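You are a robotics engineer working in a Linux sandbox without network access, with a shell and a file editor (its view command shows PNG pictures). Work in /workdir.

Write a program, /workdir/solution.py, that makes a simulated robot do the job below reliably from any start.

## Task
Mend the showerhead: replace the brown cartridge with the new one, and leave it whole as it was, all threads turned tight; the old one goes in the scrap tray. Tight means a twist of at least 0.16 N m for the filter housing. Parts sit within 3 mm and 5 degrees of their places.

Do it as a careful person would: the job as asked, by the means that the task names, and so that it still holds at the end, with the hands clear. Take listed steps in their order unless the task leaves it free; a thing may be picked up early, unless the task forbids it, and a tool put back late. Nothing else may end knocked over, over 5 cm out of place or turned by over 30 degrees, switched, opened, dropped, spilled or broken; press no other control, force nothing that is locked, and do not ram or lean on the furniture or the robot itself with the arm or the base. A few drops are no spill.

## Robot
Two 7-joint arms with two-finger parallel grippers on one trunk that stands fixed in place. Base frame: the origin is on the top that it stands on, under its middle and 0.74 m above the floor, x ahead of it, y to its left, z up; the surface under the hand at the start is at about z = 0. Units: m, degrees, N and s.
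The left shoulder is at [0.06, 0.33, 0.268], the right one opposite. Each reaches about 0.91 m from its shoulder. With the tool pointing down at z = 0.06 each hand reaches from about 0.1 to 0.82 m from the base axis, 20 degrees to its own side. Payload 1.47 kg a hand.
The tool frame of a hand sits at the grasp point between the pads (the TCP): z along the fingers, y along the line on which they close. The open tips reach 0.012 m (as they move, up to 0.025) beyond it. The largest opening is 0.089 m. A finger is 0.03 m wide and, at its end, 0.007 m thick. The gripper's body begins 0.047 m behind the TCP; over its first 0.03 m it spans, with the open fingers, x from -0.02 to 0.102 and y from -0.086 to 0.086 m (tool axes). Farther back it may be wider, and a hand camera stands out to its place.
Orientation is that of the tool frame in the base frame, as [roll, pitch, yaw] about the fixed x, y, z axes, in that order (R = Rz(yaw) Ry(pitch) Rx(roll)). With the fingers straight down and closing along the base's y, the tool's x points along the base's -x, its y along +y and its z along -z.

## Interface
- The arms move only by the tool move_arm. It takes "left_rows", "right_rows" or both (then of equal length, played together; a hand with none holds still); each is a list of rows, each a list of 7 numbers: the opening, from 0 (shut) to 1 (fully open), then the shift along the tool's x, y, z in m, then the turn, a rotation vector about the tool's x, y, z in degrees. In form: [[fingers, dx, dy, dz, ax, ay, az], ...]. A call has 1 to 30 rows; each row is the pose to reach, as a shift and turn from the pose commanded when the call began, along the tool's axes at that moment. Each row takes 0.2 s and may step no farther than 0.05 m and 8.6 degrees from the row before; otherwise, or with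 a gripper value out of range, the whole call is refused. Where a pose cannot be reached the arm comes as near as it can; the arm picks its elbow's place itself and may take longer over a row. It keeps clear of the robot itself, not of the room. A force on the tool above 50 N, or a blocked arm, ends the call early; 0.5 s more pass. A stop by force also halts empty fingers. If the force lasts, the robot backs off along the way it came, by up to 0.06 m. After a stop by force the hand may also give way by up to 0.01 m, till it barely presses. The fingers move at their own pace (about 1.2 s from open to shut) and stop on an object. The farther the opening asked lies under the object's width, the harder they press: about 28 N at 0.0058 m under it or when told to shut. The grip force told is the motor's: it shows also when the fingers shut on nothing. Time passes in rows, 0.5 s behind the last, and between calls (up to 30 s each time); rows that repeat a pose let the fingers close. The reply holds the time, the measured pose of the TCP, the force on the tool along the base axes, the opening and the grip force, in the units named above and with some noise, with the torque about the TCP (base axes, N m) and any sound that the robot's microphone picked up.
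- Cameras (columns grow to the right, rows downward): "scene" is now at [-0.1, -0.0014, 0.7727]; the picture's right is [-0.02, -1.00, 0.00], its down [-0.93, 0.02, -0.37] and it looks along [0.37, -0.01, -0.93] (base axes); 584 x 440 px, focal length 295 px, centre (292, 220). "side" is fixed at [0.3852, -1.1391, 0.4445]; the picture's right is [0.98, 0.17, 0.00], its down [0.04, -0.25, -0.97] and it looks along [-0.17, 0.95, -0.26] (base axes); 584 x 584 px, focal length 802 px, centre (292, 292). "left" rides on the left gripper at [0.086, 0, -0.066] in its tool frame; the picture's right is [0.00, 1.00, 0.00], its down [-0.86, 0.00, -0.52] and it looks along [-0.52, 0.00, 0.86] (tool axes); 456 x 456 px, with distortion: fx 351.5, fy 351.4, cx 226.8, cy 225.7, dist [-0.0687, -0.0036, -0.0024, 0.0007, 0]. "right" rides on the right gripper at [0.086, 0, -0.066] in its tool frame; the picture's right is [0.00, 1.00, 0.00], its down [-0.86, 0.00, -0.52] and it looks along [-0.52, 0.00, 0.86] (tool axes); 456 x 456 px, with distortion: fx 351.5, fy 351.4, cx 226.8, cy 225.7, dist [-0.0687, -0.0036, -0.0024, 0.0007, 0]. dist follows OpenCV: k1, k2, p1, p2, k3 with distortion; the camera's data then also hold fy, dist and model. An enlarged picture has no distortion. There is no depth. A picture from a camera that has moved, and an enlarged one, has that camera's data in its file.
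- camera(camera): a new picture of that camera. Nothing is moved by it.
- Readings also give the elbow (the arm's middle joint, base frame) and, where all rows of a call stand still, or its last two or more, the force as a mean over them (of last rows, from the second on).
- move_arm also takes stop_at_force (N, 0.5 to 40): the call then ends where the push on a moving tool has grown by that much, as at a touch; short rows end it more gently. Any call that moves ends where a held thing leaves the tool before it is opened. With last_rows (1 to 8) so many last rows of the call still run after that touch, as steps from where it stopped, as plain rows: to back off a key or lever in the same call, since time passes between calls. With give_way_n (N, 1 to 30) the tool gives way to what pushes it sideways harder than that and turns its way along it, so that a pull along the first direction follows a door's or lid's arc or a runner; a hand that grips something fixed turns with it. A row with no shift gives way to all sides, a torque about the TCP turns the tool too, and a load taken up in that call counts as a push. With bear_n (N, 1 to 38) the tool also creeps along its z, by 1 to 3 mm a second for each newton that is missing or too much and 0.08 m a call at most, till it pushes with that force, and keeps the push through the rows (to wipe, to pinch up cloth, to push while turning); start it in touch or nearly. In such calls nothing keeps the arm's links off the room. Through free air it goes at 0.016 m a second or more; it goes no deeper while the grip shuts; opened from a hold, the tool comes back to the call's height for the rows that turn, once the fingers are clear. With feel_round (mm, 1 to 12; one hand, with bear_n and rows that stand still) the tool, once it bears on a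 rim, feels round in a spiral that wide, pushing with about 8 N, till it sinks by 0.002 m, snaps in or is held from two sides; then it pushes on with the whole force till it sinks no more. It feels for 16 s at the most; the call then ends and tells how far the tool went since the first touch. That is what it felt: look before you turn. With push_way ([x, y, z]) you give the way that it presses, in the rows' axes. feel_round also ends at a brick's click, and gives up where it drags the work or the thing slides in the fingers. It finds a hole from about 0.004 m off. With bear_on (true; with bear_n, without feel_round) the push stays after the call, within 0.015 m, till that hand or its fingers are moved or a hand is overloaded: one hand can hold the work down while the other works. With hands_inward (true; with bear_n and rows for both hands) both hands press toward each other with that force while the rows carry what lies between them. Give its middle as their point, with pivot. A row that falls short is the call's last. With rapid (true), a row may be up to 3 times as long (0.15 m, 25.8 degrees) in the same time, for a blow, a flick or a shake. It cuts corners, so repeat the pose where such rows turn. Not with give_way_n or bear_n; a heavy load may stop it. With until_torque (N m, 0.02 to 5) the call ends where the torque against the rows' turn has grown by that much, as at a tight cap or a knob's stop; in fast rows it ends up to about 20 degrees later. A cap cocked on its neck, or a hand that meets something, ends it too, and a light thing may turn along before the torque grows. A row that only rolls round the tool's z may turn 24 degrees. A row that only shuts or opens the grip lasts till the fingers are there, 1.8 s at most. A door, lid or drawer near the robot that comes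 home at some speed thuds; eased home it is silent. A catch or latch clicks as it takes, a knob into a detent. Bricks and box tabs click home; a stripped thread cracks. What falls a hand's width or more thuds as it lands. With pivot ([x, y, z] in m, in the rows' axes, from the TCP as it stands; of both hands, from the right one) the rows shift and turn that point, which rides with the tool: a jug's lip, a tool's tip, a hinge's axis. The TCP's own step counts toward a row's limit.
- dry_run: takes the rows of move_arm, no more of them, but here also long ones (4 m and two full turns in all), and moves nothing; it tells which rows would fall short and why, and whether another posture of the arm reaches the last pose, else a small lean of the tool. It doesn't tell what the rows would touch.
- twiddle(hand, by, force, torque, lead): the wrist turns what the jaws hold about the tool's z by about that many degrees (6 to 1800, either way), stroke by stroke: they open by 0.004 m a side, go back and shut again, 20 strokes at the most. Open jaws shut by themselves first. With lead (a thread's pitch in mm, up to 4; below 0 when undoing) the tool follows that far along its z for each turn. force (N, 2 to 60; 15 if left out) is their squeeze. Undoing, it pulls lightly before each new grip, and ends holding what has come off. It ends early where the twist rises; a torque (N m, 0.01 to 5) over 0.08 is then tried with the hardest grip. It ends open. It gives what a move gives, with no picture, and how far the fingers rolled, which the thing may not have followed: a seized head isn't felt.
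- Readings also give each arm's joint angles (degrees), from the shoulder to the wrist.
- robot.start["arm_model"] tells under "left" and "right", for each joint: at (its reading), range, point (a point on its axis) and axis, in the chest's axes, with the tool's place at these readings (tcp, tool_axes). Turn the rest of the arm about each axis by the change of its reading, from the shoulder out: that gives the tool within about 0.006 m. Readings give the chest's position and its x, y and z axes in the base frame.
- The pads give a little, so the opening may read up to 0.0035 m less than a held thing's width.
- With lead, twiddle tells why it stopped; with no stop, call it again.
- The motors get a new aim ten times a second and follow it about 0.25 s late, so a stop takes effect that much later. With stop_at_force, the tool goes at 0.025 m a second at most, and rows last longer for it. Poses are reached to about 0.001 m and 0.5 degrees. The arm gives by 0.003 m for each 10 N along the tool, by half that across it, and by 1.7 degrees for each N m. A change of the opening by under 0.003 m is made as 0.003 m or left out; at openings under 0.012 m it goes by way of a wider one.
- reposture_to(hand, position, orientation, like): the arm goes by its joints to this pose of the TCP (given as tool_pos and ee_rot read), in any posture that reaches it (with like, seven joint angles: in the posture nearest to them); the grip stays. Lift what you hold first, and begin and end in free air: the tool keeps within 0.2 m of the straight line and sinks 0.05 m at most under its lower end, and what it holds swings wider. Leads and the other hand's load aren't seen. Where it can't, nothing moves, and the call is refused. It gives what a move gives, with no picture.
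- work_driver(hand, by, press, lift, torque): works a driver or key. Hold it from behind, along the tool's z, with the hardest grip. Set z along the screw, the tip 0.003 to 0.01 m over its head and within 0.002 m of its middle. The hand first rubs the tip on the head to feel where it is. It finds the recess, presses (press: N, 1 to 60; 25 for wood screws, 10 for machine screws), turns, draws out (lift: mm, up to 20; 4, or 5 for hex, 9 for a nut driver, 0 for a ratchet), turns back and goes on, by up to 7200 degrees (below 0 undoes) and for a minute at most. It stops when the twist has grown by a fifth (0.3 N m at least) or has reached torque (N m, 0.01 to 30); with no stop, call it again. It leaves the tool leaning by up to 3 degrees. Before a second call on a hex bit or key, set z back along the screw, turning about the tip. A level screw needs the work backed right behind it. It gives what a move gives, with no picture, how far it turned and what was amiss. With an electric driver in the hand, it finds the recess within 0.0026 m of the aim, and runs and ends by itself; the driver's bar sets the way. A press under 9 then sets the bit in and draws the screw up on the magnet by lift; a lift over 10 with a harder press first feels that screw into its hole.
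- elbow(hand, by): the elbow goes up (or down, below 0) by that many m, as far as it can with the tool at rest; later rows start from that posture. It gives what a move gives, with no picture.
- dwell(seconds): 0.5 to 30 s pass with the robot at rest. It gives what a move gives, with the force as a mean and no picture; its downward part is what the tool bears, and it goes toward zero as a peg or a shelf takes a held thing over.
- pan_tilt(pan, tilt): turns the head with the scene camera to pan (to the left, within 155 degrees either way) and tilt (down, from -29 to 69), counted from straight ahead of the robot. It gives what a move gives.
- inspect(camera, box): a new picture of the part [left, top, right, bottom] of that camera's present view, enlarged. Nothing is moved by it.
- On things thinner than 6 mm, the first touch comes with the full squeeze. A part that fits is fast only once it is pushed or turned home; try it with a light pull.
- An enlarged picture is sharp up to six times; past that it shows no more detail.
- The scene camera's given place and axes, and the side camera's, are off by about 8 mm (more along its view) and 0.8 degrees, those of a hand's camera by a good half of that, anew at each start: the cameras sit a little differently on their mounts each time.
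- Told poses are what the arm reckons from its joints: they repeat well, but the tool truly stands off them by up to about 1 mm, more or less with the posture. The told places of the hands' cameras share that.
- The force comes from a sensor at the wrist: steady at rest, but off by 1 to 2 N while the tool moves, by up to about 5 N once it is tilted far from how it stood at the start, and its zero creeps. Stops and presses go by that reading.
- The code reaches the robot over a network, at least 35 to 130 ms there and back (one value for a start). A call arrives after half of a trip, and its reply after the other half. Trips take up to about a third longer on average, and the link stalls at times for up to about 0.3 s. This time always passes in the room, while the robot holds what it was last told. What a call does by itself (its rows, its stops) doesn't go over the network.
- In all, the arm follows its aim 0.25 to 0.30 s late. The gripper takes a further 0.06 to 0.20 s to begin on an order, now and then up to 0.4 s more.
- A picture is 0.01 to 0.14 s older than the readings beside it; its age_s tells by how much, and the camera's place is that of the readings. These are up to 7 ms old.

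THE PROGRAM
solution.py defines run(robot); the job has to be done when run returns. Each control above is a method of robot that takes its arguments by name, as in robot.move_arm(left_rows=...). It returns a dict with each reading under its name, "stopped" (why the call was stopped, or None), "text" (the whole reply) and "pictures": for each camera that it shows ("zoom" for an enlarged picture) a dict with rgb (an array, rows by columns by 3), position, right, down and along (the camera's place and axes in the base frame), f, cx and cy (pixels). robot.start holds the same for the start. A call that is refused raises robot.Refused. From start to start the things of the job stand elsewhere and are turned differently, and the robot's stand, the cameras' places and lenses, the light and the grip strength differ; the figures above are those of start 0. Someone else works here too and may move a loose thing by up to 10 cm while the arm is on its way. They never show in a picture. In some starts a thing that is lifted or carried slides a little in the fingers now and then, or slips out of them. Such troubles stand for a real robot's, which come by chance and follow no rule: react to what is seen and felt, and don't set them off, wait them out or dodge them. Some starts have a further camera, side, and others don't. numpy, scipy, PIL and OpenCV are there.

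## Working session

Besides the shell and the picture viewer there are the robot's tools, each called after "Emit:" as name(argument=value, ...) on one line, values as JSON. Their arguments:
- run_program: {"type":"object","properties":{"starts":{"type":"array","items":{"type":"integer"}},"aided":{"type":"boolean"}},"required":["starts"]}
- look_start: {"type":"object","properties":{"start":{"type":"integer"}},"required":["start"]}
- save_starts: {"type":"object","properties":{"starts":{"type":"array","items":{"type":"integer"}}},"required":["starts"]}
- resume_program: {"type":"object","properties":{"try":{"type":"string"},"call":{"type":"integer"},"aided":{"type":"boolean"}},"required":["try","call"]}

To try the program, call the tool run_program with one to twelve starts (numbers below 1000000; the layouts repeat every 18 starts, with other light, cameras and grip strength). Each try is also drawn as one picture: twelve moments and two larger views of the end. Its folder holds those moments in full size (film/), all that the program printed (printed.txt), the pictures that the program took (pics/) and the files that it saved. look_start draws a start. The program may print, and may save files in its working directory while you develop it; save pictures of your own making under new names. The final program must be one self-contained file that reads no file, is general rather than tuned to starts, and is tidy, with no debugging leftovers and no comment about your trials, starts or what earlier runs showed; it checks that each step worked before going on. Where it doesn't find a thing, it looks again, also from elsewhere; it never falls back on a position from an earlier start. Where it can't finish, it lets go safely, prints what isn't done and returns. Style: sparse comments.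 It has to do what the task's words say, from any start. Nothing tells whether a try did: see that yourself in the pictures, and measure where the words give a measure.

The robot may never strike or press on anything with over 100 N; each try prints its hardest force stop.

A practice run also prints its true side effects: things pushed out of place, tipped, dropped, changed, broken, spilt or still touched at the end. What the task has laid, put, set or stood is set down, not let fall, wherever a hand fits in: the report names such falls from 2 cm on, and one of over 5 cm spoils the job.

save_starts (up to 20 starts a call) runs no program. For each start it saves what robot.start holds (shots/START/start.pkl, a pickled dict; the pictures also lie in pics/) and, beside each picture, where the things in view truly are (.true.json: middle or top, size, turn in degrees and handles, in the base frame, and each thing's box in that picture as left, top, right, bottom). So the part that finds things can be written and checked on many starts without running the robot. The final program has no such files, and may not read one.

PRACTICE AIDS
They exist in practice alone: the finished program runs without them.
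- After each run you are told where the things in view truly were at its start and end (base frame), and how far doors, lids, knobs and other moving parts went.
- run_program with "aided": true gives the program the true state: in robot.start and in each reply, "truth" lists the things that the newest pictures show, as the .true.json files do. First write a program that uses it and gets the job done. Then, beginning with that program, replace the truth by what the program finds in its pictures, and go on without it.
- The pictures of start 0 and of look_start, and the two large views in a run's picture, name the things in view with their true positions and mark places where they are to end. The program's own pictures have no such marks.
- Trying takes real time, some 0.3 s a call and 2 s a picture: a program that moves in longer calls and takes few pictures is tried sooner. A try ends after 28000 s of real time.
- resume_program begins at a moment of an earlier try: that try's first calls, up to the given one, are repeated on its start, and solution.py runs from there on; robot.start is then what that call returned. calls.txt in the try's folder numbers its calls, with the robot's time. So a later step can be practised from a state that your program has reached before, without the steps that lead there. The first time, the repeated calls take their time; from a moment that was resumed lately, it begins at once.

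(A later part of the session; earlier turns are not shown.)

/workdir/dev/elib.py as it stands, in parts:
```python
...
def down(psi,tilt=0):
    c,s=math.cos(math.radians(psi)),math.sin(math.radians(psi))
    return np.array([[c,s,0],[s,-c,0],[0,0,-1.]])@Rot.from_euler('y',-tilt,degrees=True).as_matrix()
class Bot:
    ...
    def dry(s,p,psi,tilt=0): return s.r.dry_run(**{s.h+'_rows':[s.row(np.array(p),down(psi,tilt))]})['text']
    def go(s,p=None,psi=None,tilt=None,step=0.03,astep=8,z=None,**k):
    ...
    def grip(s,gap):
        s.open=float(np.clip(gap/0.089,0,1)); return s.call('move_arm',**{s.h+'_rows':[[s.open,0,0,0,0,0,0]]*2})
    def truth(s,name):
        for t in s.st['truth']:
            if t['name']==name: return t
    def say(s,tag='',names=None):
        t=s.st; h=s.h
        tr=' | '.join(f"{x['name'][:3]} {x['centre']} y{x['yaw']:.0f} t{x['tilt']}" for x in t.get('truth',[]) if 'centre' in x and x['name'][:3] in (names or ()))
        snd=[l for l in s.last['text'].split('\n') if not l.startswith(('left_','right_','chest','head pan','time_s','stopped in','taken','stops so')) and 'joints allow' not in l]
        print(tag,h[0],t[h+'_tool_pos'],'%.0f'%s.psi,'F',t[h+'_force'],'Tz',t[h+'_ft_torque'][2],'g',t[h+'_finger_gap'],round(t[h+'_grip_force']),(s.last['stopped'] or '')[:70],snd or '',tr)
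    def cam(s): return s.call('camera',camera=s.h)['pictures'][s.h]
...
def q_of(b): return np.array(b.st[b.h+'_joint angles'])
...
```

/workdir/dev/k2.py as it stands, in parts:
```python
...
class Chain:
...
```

View /workdir/start0/pics/000_scene.png

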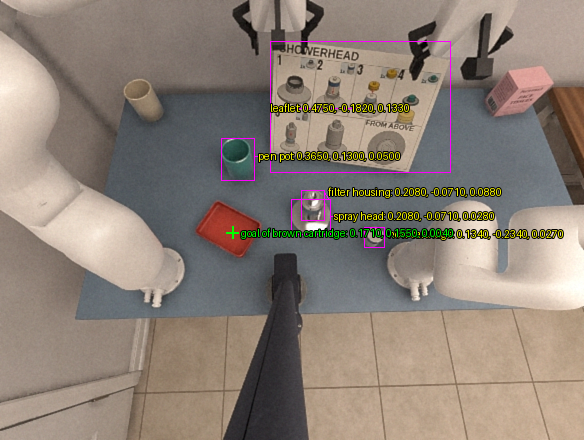

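View /workdir/tmp/m_scene_0.png

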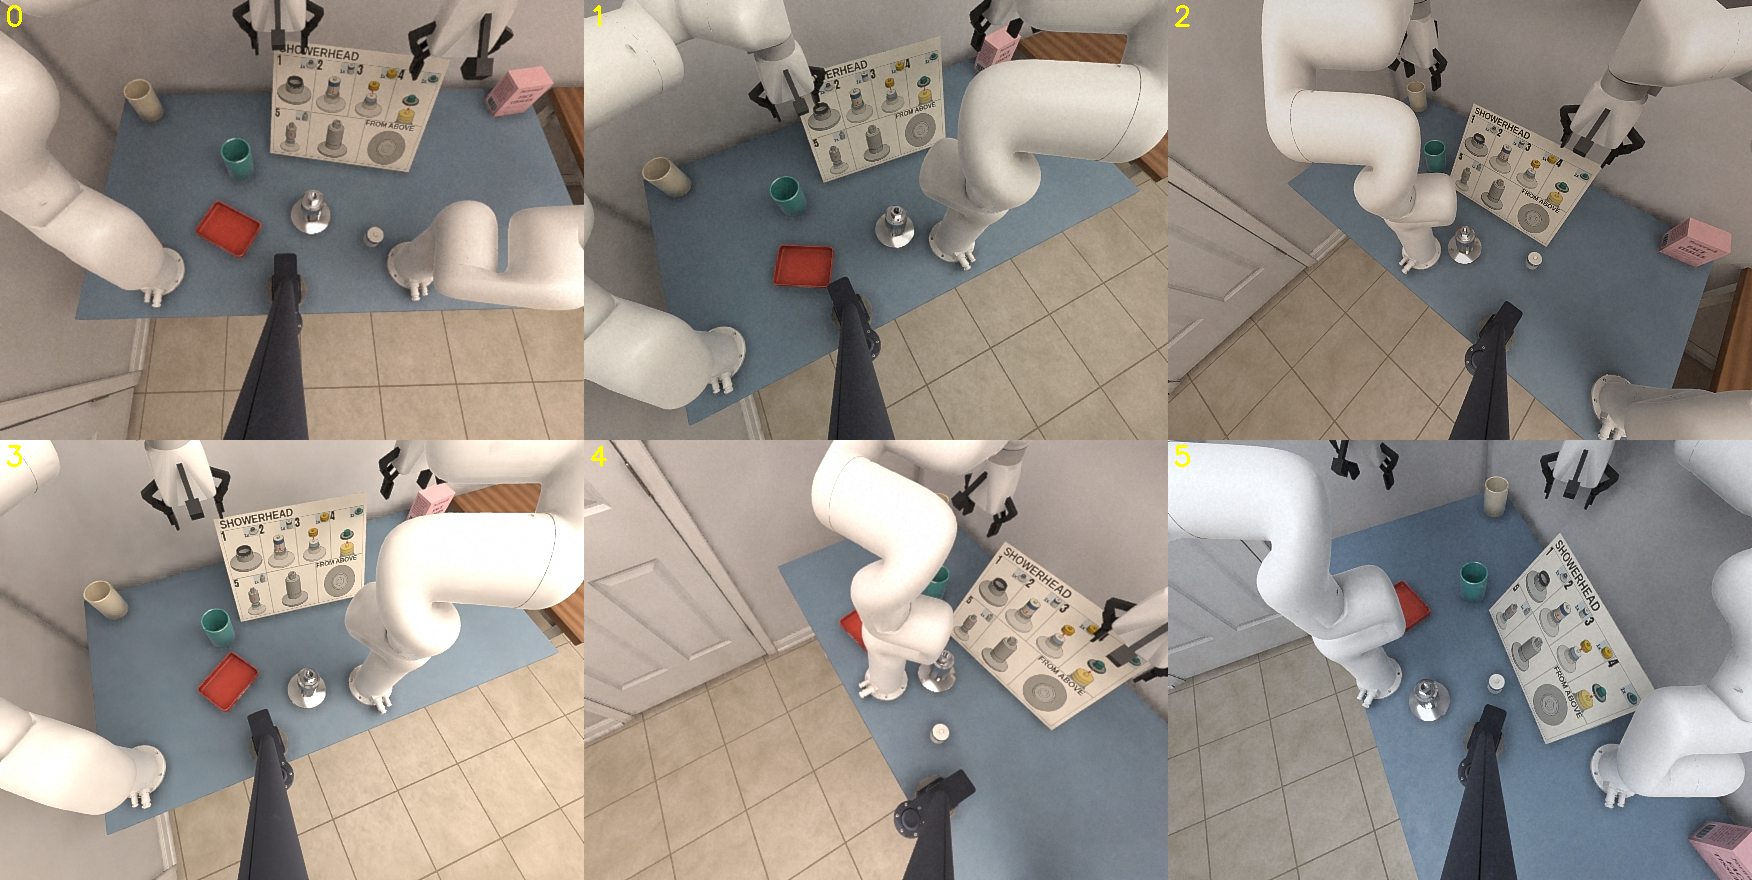

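View /workdir/start0/pics/000_side.png

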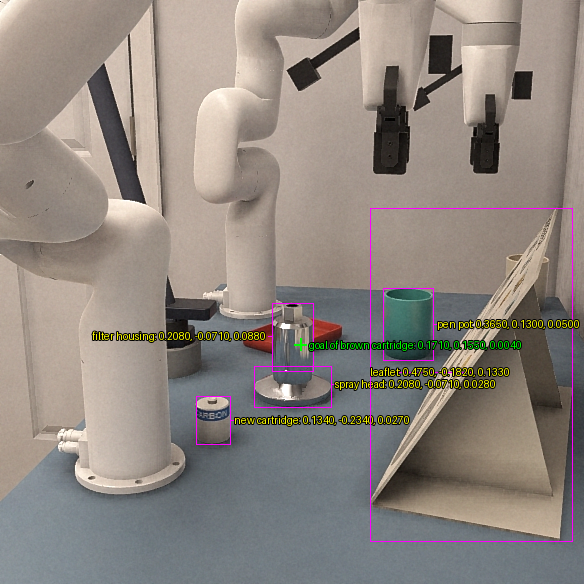

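```bash
cd /workdir && cat dev/e9.py; cat dev/e7.py; cat tmp/tile.py
```

```text
LIM=[[-175.0, 175.0], [-116.0, 118.0], [-175.0, 175.0], [-3.0, 181.0], [-175.0, 175.0], [-95.0, 178.0], [-175.0, 175.0]]
def run(robot):
    st=dict(robot.start); st.update(robot.dwell(seconds=0.5))
    b=Bot(robot,'left',st); a=Bot(robot,'right',b.st); c=np.array([0.2075,-0.071]); N=('spr','bro'); CL=Chain('left',LIM)
    a.go(a.p+[0,0,0.004]); p=a.p.copy()
    for off in(0.001,0.002,0.003,0.004):
        a.go(p+[off,0,0]); a.go(a.p-[0,0,0.012],step=0.001,stop_at_force=9); a.say('off%g'%off,N); a.go(z=p[2])
    a.go(z=0.16); a.go([0.28,-0.4,0.16],252,0); a.go(z=0.05,step=0.004,stop_at_force=3); a.grip(0.07); a.go(z=0.3)
    b.go(b.p+[0.003,0.009,0.02],step=0.005); b.go(z=0.2); repo(b,CL,nearest(b,CL,[0.2,-0.05,0.2],down(360))); b.psi=360; b.grip(0.06)
    b.go([*c,0.12],360); b.cam(); robot.inspect(camera='left',box=[130,120,330,320]); b.go(z=0.15)
    n=[0.134,-0.234]; b.go([*n,0.15],400); b.cam(); b.go(z=0.058,step=0.01); b.grip(0); b.say('grip',('new',)); b.go(z=0.13,step=0.01); b.cam()
    b.go([*(c+[0.0015,0]),0.13],360); b.go(z=0.118); b.cam(); b.say('over',('spr','new'))
    for i in range(5): b.go(b.p-[0,0,0.008],step=0.002,stop_at_force=15); b.say('in',('spr','new'))
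    b.grip(0.06); b.go(z=0.13); b.cam(); b.say('done',('spr','new'))
    c=np.array(b.truth('spray head')['centre'][:2])
    b.go([0.209,-0.19,0.13],380); b.cam(); b.go(z=0.027,step=0.01); b.grip(0.038); b.go(z=0.12,step=0.01); b.go([*c,0.12],360); b.cam(); N=('spr','vit','str')
    for off in(0.004,0.003,0.002,0.001):
        b.go([*(c+[off,0]),0.11]); b.go(z=0.096,step=0.001,stop_at_force=3); b.say('off%g'%off,N); b.go(z=0.11)
    b.go([*c,0.11]);  b.go(z=0.096,step=0.001,stop_at_force=3); b.grip(0.06); b.go(z=0.17); b.cam(); b.say('done',N); b.grip(0.08)
LIM=[[-175.0, 175.0], [-116.0, 118.0], [-175.0, 175.0], [-3.0, 181.0], [-175.0, 175.0], [-95.0, 178.0], [-175.0, 175.0]]
def run(robot):
    b=Bot(robot); b.psi=360; b.R=down(360); a=Bot(robot,'right',b.st); CL,CR=Chain('left',LIM),Chain('right',LIM)
    def setdown(z,N):
        b.go(z=z+0.006,step=0.02); b.go(z=z-0.004,step=0.002,stop_at_force=2); b.say('set',N)
    c=np.array([0.2075,-0.071])
    b.go(z=0.185,step=0.01)
    H=[0.29,-0.18]; V=[0.21,-0.19]
    b.go([*V,0.185],300); b.go([*H,0.185],220); setdown(0.055,('fil',)); b.grip(0.08); b.go(z=0.17); b.grip(0.06)
    q0=q_of(b); W=[(b.p+(np.array([*c,0.15])-b.p)*f,b.psi+(300-b.psi)*f) for f in np.linspace(0,1,20)]
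    for p,s in W: q0=CL.follow(q0,p,down(s))
    b.go([*c,0.15],300); print('pred',q0.round(1),q_of(b))
    b.go(z=0.0985,step=0.01); b.grip(0.038)
    b.go(z=0.125,step=0.01); b.go([*V,0.125],290); setdown(0.0265,('vit','str')); b.grip(0.06); b.go(z=0.2)
    b.grip(0.07); u=np.array([math.cos(math.radians(72)),math.sin(math.radians(72))])
    b.go([0.27,0.02,0.22],360)
    pB=np.array([*(c+0.014*u),0.037])
    repo(b,CL,nearest(b,CL,pB+[*(0.03*u),0.13],down(72,45)))
    b.go(pB+[*(0.03*u),0.03],72,45); b.go(pB+[0,0,0.008],step=0.01); b.go(pB-[0,0,0.008],step=0.002,stop_at_force=3); b.say('fork',('spr',)); print(q_of(b)); b.cam()
    a.grip(0.06); a.go([0.3,-0.2,0.3],180)
    repo(a,CR,nearest(a,CR,[*(c-0.03*u),0.2],down(252,15)))
    for rel,tilt in((180,0),(180,8),(180,15),(180,22),(200,0),(200,15),(220,0),(220,15),(160,15)):
        d=np.array([math.cos(math.radians(72+rel)),math.sin(math.radians(72+rel))])
        print(rel,tilt,a.dry([*(c+0.008*d*tilt/20),0.084],72+rel,tilt)[:150])
import sys, cv2, numpy as np
out=sys.argv[1]; cols=int(sys.argv[2]); sz=int(sys.argv[3]); ims=[]
for f in sys.argv[4:]:
    im=cv2.imread(f); s=sz/max(im.shape[:2]); im=cv2.resize(im,None,fx=s,fy=s,interpolation=cv2.INTER_AREA if s<1 else cv2.INTER_CUBIC)
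    c=np.zeros((sz,sz,3),np.uint8); c[:im.shape[0],:im.shape[1]]=im[:sz,:sz]
    p=f.split('/'); cv2.putText(c,(p[1][:14]+' ' if len(p)>2 else '')+p[-1][:-4],(3,14),0,0.45,(0,255,255),1); ims.append(c)
while len(ims)%cols: ims.append(np.zeros_like(ims[0]))
cv2.imwrite(out,np.vstack([np.hstack(ims[i:i+cols]) for i in range(0,len(ims),cols)]))
```

```bash
cd /workdir && cat runs/012_start0/printed.txt | cut -c1-260; cut -c1-150 runs/012_start0/calls.txt | tail -75 | head -50
```

```text
off0.001 r [0.2064, -0.0762, 0.1141] 252 F [0.2, 0.1, -0.6] Tz 0.05 g 0.0416 28 stopped in row 9 (right hand): the force on the tool changed by as muc  spr [0.207, -0.07, 0.028] y31 t0 | bro [0.208, -0.07, 0.08] y31 t0
off0.002 r [0.2073, -0.0772, 0.1149] 252 F [0.3, 0.1, -0.4] Tz 0.03 g 0.0416 28 stopped in row 10 (right hand): the force on the tool changed by as mu  spr [0.208, -0.071, 0.028] y32 t0 | bro [0.209, -0.071, 0.081] y31 t0
off0.003 r [0.2107, -0.0761, 0.117] 252 F [0.8, 0.2, -0.6] Tz 0.03 g 0.0416 28 stopped in row 9 (right hand): the force on the tool changed by as muc  spr [0.208, -0.071, 0.028] y32 t0 | bro [0.213, -0.07, 0.083] y31 t0
off0.004 r [0.2082, -0.0774, 0.1154] 252 F [0.2, 0.1, -0.8] Tz 0.05 g 0.0416 28 stopped in row 9 (right hand): the force on the tool changed by as muc  spr [0.208, -0.071, 0.028] y32 t0 | bro [0.21, -0.071, 0.082] y31 t0
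repo left [ 30. -13.  38. 133.  10.  58.  62.] [-2.5 -0.5  2.4 -0.   0.7  0.2 -0.6] [-0.1  0.1 -0.2] 2.1 None
grip l [0.1414, -0.2199, 0.0581] 397 F [0.0, 0.2, 0.6] Tz 0.0 g 0.0406 28   new [0.13, -0.228, 0.027] y-86 t0
over l [0.2092, -0.0713, 0.1173] 360 F [-0.1, 0.4, -0.3] Tz 0.01 g 0.0406 27   spr [0.208, -0.071, 0.028] y32 t0 | new [0.195, -0.071, 0.086] y-123 t0
in l [0.2098, -0.0721, 0.1143] 360 F [-0.3, 3.4, 10.0] Tz -0.04 g 0.0406 27   spr [0.208, -0.071, 0.028] y32 t0 | new [0.195, -0.072, 0.083] y-123 t0
in l [0.209, -0.0721, 0.1142] 360 F [-0.2, 0.5, 1.0] Tz 0.0 g 0.0406 28 stopped in row 5 (left hand): the force on the tool changed by as much  spr [0.208, -0.071, 0.028] y32 t0 | new [0.195, -0.072, 0.083] y-123 t0
in l [0.2098, -0.0716, 0.1142] 360 F [0.2, 0.5, 1.2] Tz 0.0 g 0.0406 28 stopped in row 5 (left hand): the force on the tool changed by as much  spr [0.208, -0.071, 0.028] y32 t0 | new [0.195, -0.072, 0.083] y-123 t1
in l [0.2095, -0.0713, 0.1143] 360 F [-0.5, 0.5, 1.0] Tz -0.01 g 0.0406 28 stopped in row 5 (left hand): the force on the tool changed by as much  spr [0.208, -0.071, 0.028] y32 t0 | new [0.195, -0.071, 0.083] y-123 t0
in l [0.2099, -0.0714, 0.1143] 360 F [-0.3, 0.8, 1.6] Tz 0.0 g 0.0406 27 stopped in row 4 (left hand): the force on the tool changed by as much  spr [0.208, -0.071, 0.028] y32 t0 | new [0.195, -0.071, 0.083] y-123 t0
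done l [0.2085, -0.0705, 0.1294] 360 F [0.1, 0.4, 0.3] Tz 0.0 g 0.0595 0   spr [0.208, -0.071, 0.028] y32 t0 | new [0.217, -0.071, 0.072] y-108 t62
off0.004 l [0.2101, -0.0705, 0.1191] 360 F [-0.1, 0.4, 2.5] Tz 0.01 g 0.0419 16 stopped in row 2 (left hand): the force on the tool changed by as much  spr [0.208, -0.071, 0.028] y32 t0 | vit [0.209, -0.071, 0.107] y3 t9 | str [0.207, -0.071, 0.121] y3 t9
off0.003 l [0.2119, -0.0755, 0.1198] 360 F [-0.4, 0.6, 1.7] Tz 0.01 g 0.0419 16 stopped in row 3 (left hand): the force on the tool changed by as much  spr [0.208, -0.071, 0.028] y32 t0 | vit [0.211, -0.076, 0.108] y3 t8 | str [0.209, -0.076, 0.121] y4 t8
off0.002 l [0.2105, -0.074, 0.1183] 360 F [-0.5, 0.5, 0.6] Tz 0.01 g 0.0419 16 stopped in row 3 (left hand): the force on the tool changed by as much  spr [0.208, -0.071, 0.028] y32 t0 | vit [0.209, -0.074, 0.106] y4 t12 | str [0.207, -0.074, 0.12] y4 t12
off0.001 l [0.2089, -0.0724, 0.1156] 360 F [-1.2, -0.1, 1.9] Tz 0.01 g 0.0416 16 stopped in row 2 (left hand): the force on the tool changed by as much  spr [0.208, -0.071, 0.028] y32 t0 | vit [0.206, -0.073, 0.104] y6 t19 | str [0.202, -0.073, 0.117] y6 t19
done l [0.2067, -0.0727, 0.1697] 360 F [-0.1, 0.3, 0.3] Tz 0.0 g 0.0595 0   spr [0.208, -0.071, 0.028] y32 t0 | vit [0.049, -0.08, 0.012] y19 t0 | str [-0.297, -0.09, -0.732] y-168 t0
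138 205.4 s move_arm
139 206.2 s move_arm
140 207.0 s move_arm
141 207.8 s move_arm
142 207.9 s camera
143 207.9 s inspect
144 209.0 s dwell
145 209.9 s move_arm
146 210.7 s move_arm
147 213.0 s move_arm
148 213.8 s move_arm
149 214.6 s move_arm
150 217.2 s move_arm
151 217.9 s move_arm
152 218.7 s move_arm
153 221.0 s move_arm
154 221.8 s move_arm
155 222.6 s move_arm
156 224.9 s move_arm
157 225.7 s move_arm
158 226.7 s move_arm
159 228.8 s move_arm
160 229.8 s move_arm
161 231.5 s move_arm
162 233.1 s move_arm
163 234.7 s move_arm
164 236.2 s move_arm
165 238.3 s reposture_to
166 239.5 s move_arm
167 240.8 s move_arm
168 240.9 s camera
169 241.0 s inspect
170 241.8 s move_arm
171 243.6 s move_arm
172 243.6 s camera
173 246.2 s move_arm
174 247.8 s move_arm
175 250.0 s move_arm
176 250.1 s camera
177 251.9 s move_arm
178 252.7 s move_arm
179 252.7 s camera
180 254.3 s move_arm
181 255.8 s move_arm
182 257.5 s move_arm
183 259.2 s move_arm
184 260.8 s move_arm
185 262.2 s move_arm
186 263.0 s move_arm
187 263.1 s camera
```

```bash
cd /workdir && cat > dev/e10.py <<'E'
LIM=[[-175.0, 175.0], [-116.0, 118.0], [-175.0, 175.0], [-3.0, 181.0], [-175.0, 175.0], [-95.0, 178.0], [-175.0, 175.0]]
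def run(robot):
    st=dict(robot.start); st.update(robot.dwell(seconds=0.5))
    b=Bot(robot,'left',st); c=np.array([0.208,-0.071]); CL=Chain('left',LIM); b.psi=360
    n=[0.134,-0.234]
    for psi in (400,380,360,340,320,300):
        print(psi,b.dry([*n,0.058],psi)[:230])
    b.go([*n,0.15],350); b.cam(); b.go(z=0.058,step=0.01); b.grip(0); b.say('grip',('new',)); b.go(z=0.13,step=0.01); b.cam()
    b.go([*(c+[0.002,0]),0.13],360); b.go(z=0.118); b.cam(); b.say('over',('spr','new'))
    for i in range(12): b.go(b.p-[0,0,0.003],step=0.0015); b.say('in',('spr','new'))
    b.cam()
E
cat dev/elib.py dev/k2.py dev/e10.py > solution.py
```

```text
(no output)
```

Emit:
resume_program(try="012_start0", call=171, aided=true)

```text
start 0: the program crashed; ended at 245 s after 8 calls; force stops 0; side effects: sf spent was dropped, not set down; picture: runs/013_start0/film.png
truly, at the start (base frame, m): spray head middle [0.208, -0.071, 0.028], turned -42.0 degrees; new cartridge middle [0.134, -0.234, 0.027], turned -86.0 degrees; filter housing middle [0.208, -0.071, 0.088], turned -42.0 degrees; scrap tray top [0.171, 0.155, 0.004], turned -120.0 degrees; leaflet middle [0.475, -0.182, 0.133], turned -101.0 degrees; pen pot middle [0.365, 0.13, 0.05], turned -97.0 degrees
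truly, at the end (base frame, m): spray head middle [0.208, -0.071, 0.028], turned 32.0 degrees; new cartridge middle [0.134, -0.234, 0.027], turned -86.0 degrees; vitamin cartridge middle [0.209, -0.19, 0.012], turned 22.0 degrees; strainer middle [0.208, -0.19, 0.026], turned 22.0 degrees; filter housing middle [0.294, -0.18, 0.044], turned -43.0 degrees; brown cartridge middle [0.27, -0.242, 0.027], turned 34.0 degrees; scrap tray top [0.171, 0.155, 0.004], turned -120.0 degrees; leaflet middle [0.475, -0.182, 0.133], turned -101.0 degrees; scrap tray middle [0.171, 0.155, 0.011], turned -120.0 degrees; pen pot middle [0.365, 0.13, 0.05], turned -97.0 degrees
400 left hand would fall short: row 1 (row 1: the arm would meet the robot's body; short by 0.02 m and 1.0 degrees; no clear posture reaches the last pose from here; it does with the tool turned by [-11.0, -10.0, 0.0] degrees about th
380 every row is in reach
360 left hand would fall short: row 1 (row 1: the arm would meet the robot's body; short by 0.008 m and 3.0 degrees; no clear posture reaches the last pose from here; it does with the tool turned by [-15.0, 0.0, 0.0] degrees about the
340 left hand would fall short: row 1 (row 1: the arm would meet the robot's body; short by 0.03 m and 18.0 degrees; no clear posture reaches the last pose from here)
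320 left hand would fall short: row 1 (row 1: the arm would meet the robot's body; short by 0.045 m and 36.0 degrees; no clear posture reaches the last pose from here)
300 left hand would fall short: row 1 (row 1: the arm would meet the robot's body; short by 0.053 m and 55.0 degrees; no clear posture reaches the last pose from here; it does with the tool turned by [-13.0, -8.0, 0.0] degrees about t
Traceback (most recent call last):
  File "solution.py", line 124, in run
    b.go([*n,0.15],350); b.cam(); b.go(z=0.058,step=0.01); b.grip(0); b.say('grip',('new',)); b.go(z=0.13,step=0.01); b.cam()
    ~~~~^^^^^^^^^^^^^^^
  File "solution.py", line 26, in go
    r=s.call('move_arm',**{s.h+'_rows':[s.row(a,down(b,t)) for a,b,t in w]},**k)
  File "solution.py", line 14, in call
    r=getattr(s.r,name)(**k); s.st.update(r); s.last=r; return r
Refused: row 1 steps farther than a row can; nothing moved
```

```bash
cd /workdir && sed -i 's/; b.psi=360$/; b.psi=400/; s/b.go(\[\*n,0.15\],350)/b.go([*n,0.15],380)/' dev/e10.py && sed -i '/for psi in (400/,+1d' dev/e10.py && cat dev/elib.py dev/k2.py dev/e10.py > solution.py
```

```text
(no output)
```

Emit:
resume_program(try="012_start0", call=171, aided=true)

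```text
start 0: the program ran to its end; ended at 269 s after 23 calls; force stops 0; side effects: sf carbon is still touched; sf spent was dropped, not set down; picture: runs/014_start0/film.png
truly, at the start (base frame, m): spray head middle [0.208, -0.071, 0.028], turned -42.0 degrees; new cartridge middle [0.134, -0.234, 0.027], turned -86.0 degrees; filter housing middle [0.208, -0.071, 0.088], turned -42.0 degrees; scrap tray top [0.171, 0.155, 0.004], turned -120.0 degrees; leaflet middle [0.475, -0.182, 0.133], turned -101.0 degrees; pen pot middle [0.365, 0.13, 0.05], turned -97.0 degrees
truly, at the end (base frame, m): spray head middle [0.208, -0.072, 0.028], turned 32.0 degrees; new cartridge middle [0.199, -0.075, 0.083], turned -123.0 degrees; vitamin cartridge middle [0.209, -0.19, 0.012], turned 22.0 degrees; strainer middle [0.208, -0.19, 0.026], turned 22.0 degrees; filter housing middle [0.294, -0.18, 0.044], turned -43.0 degrees; brown cartridge middle [0.27, -0.242, 0.027], turned 34.0 degrees; scrap tray top [0.171, 0.155, 0.004], turned -120.0 degrees; scrap tray middle [0.171, 0.155, 0.011], turned -120.0 degrees; pen pot middle [0.365, 0.13, 0.05], turned -97.0 degrees; leaflet middle [0.475, -0.182, 0.133], turned -101.0 degrees
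grip l [0.1411, -0.2205, 0.058] 396 F [-0.4, 0.3, 0.5] Tz 0.01 g 0.0406 27   new [0.13, -0.228, 0.027] y-87 t0
over l [0.2088, -0.0704, 0.1181] 360 F [-0.4, 0.4, 0.2] Tz 0.01 g 0.0406 28   spr [0.208, -0.071, 0.028] y32 t0 | new [0.195, -0.071, 0.087] y-123 t0
in l [0.2088, -0.0706, 0.1153] 360 F [-0.2, 0.2, -0.2] Tz 0.01 g 0.0406 27   spr [0.208, -0.071, 0.028] y32 t0 | new [0.195, -0.071, 0.084] y-122 t0
in l [0.2093, -0.0711, 0.1142] 360 F [-0.4, 1.7, 5.0] Tz -0.02 g 0.0406 27   spr [0.208, -0.071, 0.028] y32 t0 | new [0.196, -0.071, 0.083] y-123 t0
in l [0.2096, -0.0715, 0.1142] 360 F [-1.3, 2.2, 9.4] Tz -0.05 g 0.0406 28   spr [0.208, -0.071, 0.028] y32 t0 | new [0.196, -0.072, 0.083] y-123 t0
in l [0.2101, -0.0723, 0.1137] 360 F [-0.9, 2.3, 15.5] Tz -0.08 g 0.0406 27   spr [0.208, -0.071, 0.028] y32 t0 | new [0.196, -0.073, 0.083] y-123 t0
in l [0.2106, -0.0728, 0.1136] 360 F [-1.6, 7.3, 22.7] Tz -0.1 g 0.0406 28   spr [0.208, -0.071, 0.028] y32 t0 | new [0.197, -0.073, 0.083] y-123 t1
in l [0.2121, -0.0732, 0.1135] 360 F [0.2, 8.4, 27.6] Tz -0.1 g 0.0406 27   spr [0.208, -0.071, 0.028] y32 t0 | new [0.198, -0.073, 0.083] y-123 t3
in l [0.213, -0.0733, 0.1113] 360 F [2.5, 9.4, 30.1] Tz -0.11 g 0.0406 27   spr [0.208, -0.071, 0.028] y32 t0 | new [0.199, -0.074, 0.083] y-123 t5
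in l [0.2136, -0.0734, 0.1085] 360 F [1.7, 10.3, 30.1] Tz -0.1 g 0.0406 28   spr [0.208, -0.072, 0.028] y32 t0 | new [0.199, -0.074, 0.083] y-123 t6
in l [0.2136, -0.0735, 0.1048] 360 F [0.9, 10.0, 29.9] Tz -0.1 g 0.0406 28   spr [0.208, -0.072, 0.028] y32 t0 | new [0.199, -0.074, 0.083] y-123 t6
in l [0.2135, -0.0738, 0.1021] 360 F [0.9, 10.8, 30.2] Tz -0.09 g 0.0413 28   spr [0.208, -0.072, 0.028] y32 t0 | new [0.199, -0.074, 0.083] y-123 t6
in l [0.2132, -0.074, 0.099] 360 F [1.0, 10.5, 29.9] Tz -0.08 g 0.0406 27   spr [0.208, -0.072, 0.028] y32 t0 | new [0.199, -0.075, 0.083] y-123 t6
in l [0.2128, -0.0747, 0.0962] 360 F [0.5, 8.1, 30.1] Tz -0.07 g 0.0406 29   spr [0.208, -0.072, 0.028] y32 t0 | new [0.199, -0.075, 0.083] y-123 t5
```

```bash
cd /workdir && cat runs/014_start0/calls.txt | tail -24 | head -12; cat > dev/e10.py <<'E'
LIM=[[-175.0, 175.0], [-116.0, 118.0], [-175.0, 175.0], [-3.0, 181.0], [-175.0, 175.0], [-95.0, 178.0], [-175.0, 175.0]]
def run(robot):
    st=dict(robot.start); st.update(robot.dwell(seconds=0.5))
    b=Bot(robot,'left',st); c=np.array([0.208,-0.071]); CL=Chain('left',LIM); b.psi=400
    n=[0.134,-0.234]
    b.go([*n,0.15],380); b.go(z=0.058,step=0.01); b.grip(0); b.go(z=0.1,step=0.01); b.go([0.15,-0.11,0.1],360); b.go(z=0.05,step=0.003,stop_at_force=3); b.grip(0.07); b.go(z=0.13); b.cam()
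    n=b.truth('new cartridge')['centre'][:2]
    b.go([*n,0.13]);  b.go(z=0.056,step=0.01); b.grip(0); b.say('grip',('new',)); b.go(z=0.13,step=0.01); b.cam()
    b.go([*(c+[0.002,0]),0.13],360); b.go(z=0.118); b.cam(); b.say('over',('spr','new'))
    for i in range(13): b.go(b.p-[0,0,0.003],step=0.0015); b.say('in',('spr','new'))
    b.cam()
E
cat dev/elib.py dev/k2.py dev/e10.py > solution.py
```

```text
171 243.6 s move_arm
172 244.6 s dwell
173 245.5 s move_arm
174 245.6 s camera
175 248.2 s move_arm
176 249.8 s move_arm
177 252.0 s move_arm
178 252.1 s camera
179 254.0 s move_arm
180 254.8 s move_arm
181 254.9 s camera
182 256.1 s move_arm
```

Emit:
resume_program(try="012_start0", call=171, aided=true)

```text
start 0: the program ran to its end; ended at 284 s after 32 calls; force stops 0; side effects: sf carbon is still touched; sf spent was dropped, not set down; picture: runs/015_start0/film.png
truly, at the start (base frame, m): spray head middle [0.208, -0.071, 0.028], turned -42.0 degrees; new cartridge middle [0.134, -0.234, 0.027], turned -86.0 degrees; filter housing middle [0.208, -0.071, 0.088], turned -42.0 degrees; scrap tray top [0.171, 0.155, 0.004], turned -120.0 degrees; leaflet middle [0.475, -0.182, 0.133], turned -101.0 degrees; pen pot middle [0.365, 0.13, 0.05], turned -97.0 degrees
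truly, at the end (base frame, m): spray head middle [0.208, -0.072, 0.028], turned 32.0 degrees; new cartridge middle [0.209, -0.071, 0.053], turned -123.0 degrees; vitamin cartridge middle [0.209, -0.19, 0.012], turned 22.0 degrees; strainer middle [0.208, -0.19, 0.026], turned 22.0 degrees; filter housing middle [0.294, -0.18, 0.044], turned -43.0 degrees; brown cartridge middle [0.27, -0.242, 0.027], turned 34.0 degrees; scrap tray top [0.171, 0.155, 0.004], turned -120.0 degrees; scrap tray middle [0.171, 0.155, 0.011], turned -120.0 degrees; pen pot middle [0.365, 0.13, 0.05], turned -97.0 degrees; leaflet middle [0.475, -0.182, 0.133], turned -101.0 degrees
grip l [0.1349, -0.1099, 0.0557] 360 F [-0.2, 0.1, 0.6] Tz 0.01 g 0.0406 28   new [0.135, -0.11, 0.027] y-123 t0
over l [0.2098, -0.0706, 0.1178] 360 F [-0.1, 0.1, -0.4] Tz 0.01 g 0.0406 27   spr [0.208, -0.071, 0.028] y32 t0 | new [0.21, -0.071, 0.089] y-123 t0
in l [0.2101, -0.0711, 0.1154] 360 F [-0.3, 0.2, 0.0] Tz 0.0 g 0.0406 27   spr [0.208, -0.071, 0.028] y32 t0 | new [0.21, -0.071, 0.087] y-123 t0
in l [0.2103, -0.0713, 0.1124] 360 F [-0.1, 0.2, -0.2] Tz 0.01 g 0.0406 27   spr [0.208, -0.071, 0.028] y32 t0 | new [0.211, -0.071, 0.084] y-123 t0
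in l [0.2097, -0.0714, 0.1105] 360 F [-1.3, 0.0, 2.2] Tz 0.0 g 0.0406 28   spr [0.208, -0.071, 0.028] y32 t0 | new [0.21, -0.071, 0.082] y-123 t0
in l [0.2089, -0.0714, 0.1096] 360 F [-3.9, 1.4, 7.8] Tz 0.02 g 0.0406 27   spr [0.208, -0.071, 0.028] y32 t0 | new [0.209, -0.071, 0.081] y-123 t0
in l [0.2081, -0.0717, 0.1088] 360 F [-6.5, 4.3, 13.7] Tz 0.03 g 0.0406 27   spr [0.208, -0.071, 0.028] y32 t0 | new [0.208, -0.072, 0.08] y-123 t0
in l [0.2087, -0.0713, 0.1022] 360 F [-4.0, 0.9, 4.8] Tz 0.02 g 0.0406 27   spr [0.208, -0.072, 0.028] y32 t0 | new [0.209, -0.071, 0.074] y-123 t0
in l [0.2089, -0.0714, 0.0993] 360 F [-3.4, 0.2, 5.8] Tz 0.0 g 0.0406 27   spr [0.208, -0.072, 0.028] y32 t0 | new [0.209, -0.071, 0.07] y-123 t0
in l [0.2088, -0.0713, 0.0968] 360 F [-3.3, 0.4, 5.7] Tz 0.0 g 0.0406 27   spr [0.208, -0.072, 0.028] y32 t0 | new [0.209, -0.071, 0.068] y-123 t0
in l [0.2089, -0.0713, 0.0939] 360 F [-3.4, 0.5, 5.7] Tz 0.0 g 0.0406 27   spr [0.208, -0.072, 0.028] y32 t0 | new [0.209, -0.071, 0.065] y-123 t0
in l [0.2087, -0.0715, 0.0902] 360 F [-3.0, 0.7, 5.8] Tz 0.0 g 0.0406 27   spr [0.208, -0.072, 0.028] y32 t0 | new [0.209, -0.071, 0.062] y-123 t0
in l [0.2087, -0.0716, 0.087] 360 F [-3.1, 1.5, 5.5] Tz 0.02 g 0.0406 26   spr [0.208, -0.072, 0.028] y32 t0 | new [0.209, -0.071, 0.058] y-123 t0
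in l [0.2089, -0.0712, 0.0845] 360 F [-3.5, 0.2, 5.6] Tz 0.0 g 0.0406 27   spr [0.208, -0.072, 0.028] y32 t0 | new [0.209, -0.071, 0.056] y-123 t0
in l [0.2089, -0.0715, 0.0815] 360 F [-3.5, 0.8, 5.7] Tz 0.0 g 0.0406 27   spr [0.208, -0.072, 0.028] y32 t0 | new [0.209, -0.071, 0.053] y-123 t0
```

```bash
cd /workdir && tail -2 runs/015_start0/calls.txt; cat > dev/e11.py <<'E'
LIM=[[-175.0, 175.0], [-116.0, 118.0], [-175.0, 175.0], [-3.0, 181.0], [-175.0, 175.0], [-95.0, 178.0], [-175.0, 175.0]]
def run(robot):
    st=dict(robot.start); st.update(robot.dwell(seconds=0.5))
    b=Bot(robot,'left',st); c=np.array([0.208,-0.0715]); CL=Chain('left',LIM); b.psi=360; b.R=down(360); b.p[2]-=0.0015
    for i in range(5): b.go(b.p-[0,0,0.002],step=0.002); b.say('in',('spr','new'))
    b.go(b.p+[0,0,0.005]); b.grip(0.06); b.go(z=0.14); b.cam(); b.say('done',('spr','new'))
    b.go([0.209,-0.19,0.14],380); b.cam(); b.say('v'); b.go(z=0.027,step=0.01); b.grip(0.038); b.say('v',('vit','str')); b.go(z=0.12,step=0.01); b.go([*c,0.12],360); b.cam(); N=('spr','vit','str')
    for off in(0.005,0.004,0.003,0.002,0.001):
        b.go([*(c+[off,0]),0.11]); b.go(z=0.107);
        for k in range(5): b.go(b.p-[0,0,0.002]); b.say('off%g'%off,N)
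        b.go(z=0.11)
    b.go([*c,0.11]);  b.go(z=0.098,step=0.002); b.grip(0.06); b.go(z=0.17); b.cam(); b.say('done',N); b.grip(0.08)
    b.go([0.294,-0.18,0.17],360); b.cam(); b.say('h',('fil',)); print(q_of(b))
E
cat dev/elib.py dev/k2.py dev/e11.py > solution.py
```

```text
202 284.2 s move_arm
203 284.3 s camera
```

Emit:
resume_program(try="015_start0", call=203, aided=true)

```text
start 0: the program ran to its end; ended at 344 s after 65 calls; force stops 0; side effects: sf spent was dropped, not set down; picture: runs/016_start0/film.png
truly, at the start (base frame, m): spray head middle [0.208, -0.071, 0.028], turned -42.0 degrees; new cartridge middle [0.134, -0.234, 0.027], turned -86.0 degrees; filter housing middle [0.208, -0.071, 0.088], turned -42.0 degrees; scrap tray top [0.171, 0.155, 0.004], turned -120.0 degrees; leaflet middle [0.475, -0.182, 0.133], turned -101.0 degrees; pen pot middle [0.365, 0.13, 0.05], turned -97.0 degrees
truly, at the end (base frame, m): spray head middle [0.209, -0.071, 0.028], turned 32.0 degrees; new cartridge middle [0.209, -0.071, 0.051], turned -123.0 degrees; vitamin cartridge middle [0.208, -0.071, 0.084], turned 1.0 degrees; strainer middle [0.208, -0.071, 0.098], turned -1.0 degrees; filter housing middle [0.294, -0.18, 0.044], turned -43.0 degrees; brown cartridge middle [0.27, -0.242, 0.027], turned 34.0 degrees; scrap tray top [0.171, 0.155, 0.004], turned -120.0 degrees; leaflet middle [0.475, -0.182, 0.133], turned -101.0 degrees; pen pot middle [0.365, 0.13, 0.05], turned -97.0 degrees; scrap tray middle [0.171, 0.155, 0.011], turned -120.0 degrees
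987] 360 F [-1.7, -1.1, 0.8] Tz 0.01 g 0.0416 14   spr [0.209, -0.071, 0.028] y32 t0 | vit [0.211, -0.071, 0.086] y2 t4 | str [0.212, -0.071, 0.101] y0 t4
off0.003 l [0.2122, -0.0708, 0.098] 360 F [-1.4, 0.9, 4.3] Tz 0.02 g 0.0416 14   spr [0.209, -0.071, 0.028] y32 t0 | vit [0.211, -0.071, 0.085] y2 t3 | str [0.212, -0.071, 0.1] y0 t4
off0.002 l [0.211, -0.0703, 0.1041] 360 F [-0.5, 0.2, 0.6] Tz 0.01 g 0.0416 15   spr [0.209, -0.071, 0.028] y32 t0 | vit [0.209, -0.07, 0.091] y2 t3 | str [0.211, -0.07, 0.106] y0 t4
off0.002 l [0.211, -0.0706, 0.1019] 360 F [-0.5, 0.3, 0.3] Tz 0.0 g 0.0416 14   spr [0.209, -0.071, 0.028] y32 t0 | vit [0.209, -0.071, 0.089] y2 t3 | str [0.211, -0.07, 0.104] y0 t4
off0.002 l [0.2109, -0.0707, 0.1009] 360 F [-0.3, 0.3, 0.4] Tz 0.01 g 0.0416 14   spr [0.209, -0.071, 0.028] y32 t0 | vit [0.21, -0.071, 0.088] y2 t3 | str [0.211, -0.07, 0.103] y0 t4
off0.002 l [0.211, -0.0707, 0.0984] 360 F [0.1, -0.2, 0.2] Tz 0.01 g 0.0416 14   spr [0.209, -0.071, 0.028] y32 t0 | vit [0.21, -0.071, 0.086] y2 t3 | str [0.211, -0.071, 0.1] y0 t4
off0.002 l [0.2113, -0.0712, 0.0977] 360 F [-0.8, 1.0, 4.3] Tz 0.03 g 0.0416 14   spr [0.209, -0.071, 0.028] y32 t0 | vit [0.21, -0.071, 0.085] y2 t2 | str [0.211, -0.071, 0.1] y0 t4
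off0.001 l [0.2101, -0.0707, 0.1045] 360 F [-0.4, -0.1, 0.3] Tz 0.01 g 0.0416 15   spr [0.209, -0.071, 0.028] y32 t0 | vit [0.209, -0.071, 0.092] y2 t3 | str [0.21, -0.071, 0.107] y0 t4
off0.001 l [0.2098, -0.0704, 0.1021] 360 F [-0.3, 0.2, 0.1] Tz 0.0 g 0.0416 15   spr [0.209, -0.071, 0.028] y32 t0 | vit [0.208, -0.071, 0.089] y2 t3 | str [0.21, -0.07, 0.104] y0 t4
off0.001 l [0.2103, -0.0707, 0.1007] 360 F [1.1, -0.2, 1.4] Tz 0.0 g 0.0416 15   spr [0.209, -0.071, 0.028] y32 t0 | vit [0.209, -0.071, 0.088] y2 t2 | str [0.21, -0.071, 0.103] y0 t4
off0.001 l [0.2107, -0.0706, 0.0981] 360 F [0.7, -0.2, -0.2] Tz 0.01 g 0.0416 15   spr [0.209, -0.071, 0.028] y32 t0 | vit [0.209, -0.07, 0.085] y2 t3 | str [0.21, -0.07, 0.1] y0 t4
off0.001 l [0.2107, -0.0709, 0.0976] 360 F [-0.7, 1.1, 4.1] Tz 0.02 g 0.0416 15   spr [0.209, -0.071, 0.028] y32 t0 | vit [0.209, -0.071, 0.085] y2 t2 | str [0.21, -0.071, 0.1] y0 t3
done l [0.2086, -0.0704, 0.1691] 360 F [-0.1, 0.1, 0.2] Tz 0.0 g 0.0602 0   spr [0.209, -0.071, 0.028] y32 t0 | vit [0.208, -0.071, 0.084] y1 t0 | str [0.208, -0.071, 0.098] y-1 t0
h l [0.2954, -0.1797, 0.1695] 360 F [0.2, 0.0, 0.8] Tz 0.0 g 0.08 0   fil [0.294, -0.18, 0.044] y-43 t0
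[ 28.9  26.5  42.9  99.4 -20.   62.2  78.2]
```

```bash
cd /workdir && cut -c1-200 runs/016_start0/printed.txt | head -24; tail -2 runs/016_start0/calls.txt; python tmp/tile.py tmp/t.png 3 456 $(ls runs/016_start0/pics/*left.png | tail -6)
```

```text
in l [0.209, -0.0715, 0.0805] 360 F [-4.0, 2.4, 9.3] Tz 0.0 g 0.0406 27   spr [0.208, -0.072, 0.028] y32 t0 | new [0.209, -0.071, 0.052] y-123 t0
in l [0.209, -0.0715, 0.0805] 360 F [-5.0, 4.8, 14.0] Tz 0.0 g 0.0406 27   spr [0.208, -0.072, 0.028] y32 t0 | new [0.209, -0.071, 0.052] y-123 t0
in l [0.209, -0.0715, 0.0804] 360 F [-6.0, 7.6, 19.3] Tz 0.0 g 0.0406 27   spr [0.208, -0.072, 0.028] y32 t0 | new [0.209, -0.071, 0.052] y-123 t0
in l [0.2091, -0.0715, 0.0804] 360 F [-6.8, 10.1, 25.3] Tz 0.02 g 0.0406 27   spr [0.209, -0.072, 0.028] y32 t0 | new [0.209, -0.071, 0.052] y-123 t0
in l [0.2091, -0.0716, 0.0804] 360 F [-7.7, 12.7, 30.7] Tz 0.04 g 0.0406 27   spr [0.209, -0.072, 0.028] y32 t0 | new [0.209, -0.072, 0.052] y-123 t0
done l [0.2099, -0.0706, 0.1393] 360 F [-0.2, -0.3, 0.3] Tz 0.0 g 0.0595 0   spr [0.209, -0.071, 0.028] y32 t0 | new [0.209, -0.071, 0.052] y-123 t0
v l [0.2099, -0.19, 0.1387] 380 F [-0.1, -0.1, 1.0] Tz 0.0 g 0.0595 0   
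v l [0.2099, -0.1886, 0.026] 380 F [-0.5, 0.3, 0.6] Tz 0.01 g 0.0416 19   vit [0.208, -0.189, 0.012] y22 t0 | str [0.208, -0.189, 0.026] y22 t0
off0.005 l [0.214, -0.0712, 0.104] 360 F [-0.3, 0.7, 0.2] Tz 0.01 g 0.0416 14   spr [0.209, -0.071, 0.028] y32 t0 | vit [0.212, -0.071, 0.091] y1 t1 | str [0.213, -0.071, 0.106] y-1 t2
off0.005 l [0.2137, -0.0712, 0.1033] 360 F [-1.2, 0.2, 1.0] Tz 0.01 g 0.0416 15   spr [0.209, -0.071, 0.028] y32 t0 | vit [0.212, -0.071, 0.09] y1 t1 | str [0.213, -0.071, 0.105] y-1 t2
off0.005 l [0.2133, -0.0715, 0.1024] 360 F [-2.5, 0.5, 4.4] Tz 0.0 g 0.0416 15   spr [0.209, -0.071, 0.028] y32 t0 | vit [0.212, -0.072, 0.089] y1 t1 | str [0.212, -0.071, 0.104] y-1 t2
off0.005 l [0.2131, -0.0716, 0.101] 360 F [-3.4, 1.3, 7.1] Tz 0.0 g 0.0416 15   spr [0.209, -0.071, 0.028] y32 t0 | vit [0.212, -0.072, 0.088] y1 t4 | str [0.212, -0.072, 0.103] y-1 t2
off0.005 l [0.2125, -0.0719, 0.0997] 360 F [-4.5, 2.0, 8.2] Tz -0.01 g 0.0416 15   spr [0.209, -0.072, 0.028] y32 t0 | vit [0.212, -0.072, 0.087] y2 t7 | str [0.212, -0.072, 0.102] y-1 t4
off0.004 l [0.2131, -0.071, 0.1047] 360 F [-0.2, 0.1, 0.5] Tz 0.0 g 0.0416 14   spr [0.209, -0.072, 0.028] y32 t0 | vit [0.212, -0.071, 0.092] y2 t7 | str [0.213, -0.071, 0.107] y0 t4
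off0.004 l [0.213, -0.0707, 0.1024] 360 F [-0.5, 0.2, 0.5] Tz 0.0 g 0.0416 14   spr [0.209, -0.072, 0.028] y32 t0 | vit [0.212, -0.071, 0.089] y2 t7 | str [0.213, -0.071, 0.104] y0 t4
off0.004 l [0.2129, -0.071, 0.1005] 360 F [-0.5, -0.6, 1.3] Tz 0.01 g 0.0416 14   spr [0.209, -0.072, 0.028] y32 t0 | vit [0.212, -0.071, 0.087] y2 t7 | str [0.213, -0.071, 0.102] y0 t4
off0.004 l [0.2123, -0.0718, 0.0994] 360 F [-1.8, -0.7, 3.2] Tz 0.01 g 0.0416 14   spr [0.209, -0.072, 0.028] y32 t0 | vit [0.211, -0.072, 0.086] y2 t7 | str [0.212, -0.072, 0.101] y0 t5
off0.004 l [0.2122, -0.0719, 0.0987] 360 F [-3.5, -0.5, 5.0] Tz 0.02 g 0.0416 14   spr [0.209, -0.072, 0.028] y32 t0 | vit [0.211, -0.072, 0.086] y2 t5 | str [0.212, -0.072, 0.101] y0 t4
off0.003 l [0.2128, -0.0706, 0.1041] 360 F [-0.7, 0.0, 0.3] Tz 0.01 g 0.0416 14   spr [0.209, -0.071, 0.028] y32 t0 | vit [0.211, -0.071, 0.091] y2 t4 | str [0.213, -0.071, 0.106] y0 t4
off0.003 l [0.2125, -0.0705, 0.1017] 360 F [-0.9, 0.1, 0.4] Tz 0.01 g 0.0416 15   spr [0.209, -0.071, 0.028] y32 t0 | vit [0.211, -0.07, 0.089] y2 t4 | str [0.213, -0.07, 0.104] y0 t4
off0.003 l [0.2126, -0.0703, 0.1007] 360 F [-0.6, 0.2, 0.3] Tz 0.01 g 0.0416 15   spr [0.209, -0.071, 0.028] y32 t0 | vit [0.211, -0.07, 0.088] y2 t4 | str [0.213, -0.07, 0.103] y0 t4
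off0.003 l [0.2119, -0.0708, 0.0987] 360 F [-1.7, -1.1, 0.8] Tz 0.01 g 0.0416 14   spr [0.209, -0.071, 0.028] y32 t0 | vit [0.211, -0.071, 0.086] y2 t4 | str [0.212, -0.071, 0.101] y0 t4
off0.003 l [0.2122, -0.0708, 0.098] 360 F [-1.4, 0.9, 4.3] Tz 0.02 g 0.0416 14   spr [0.209, -0.071, 0.028] y32 t0 | vit [0.211, -0.071, 0.085] y2 t3 | str [0.212, -0.071, 0.1] y0 t4
off0.002 l [0.211, -0.0703, 0.1041] 360 F [-0.5, 0.2, 0.6] Tz 0.01 g 0.0416 15   spr [0.209, -0.071, 0.028] y32 t0 | vit [0.209, -0.07, 0.091] y2 t3 | str [0.211, -0.07, 0.106] y0 t4
267 344.3 s move_arm
268 344.4 s camera
```

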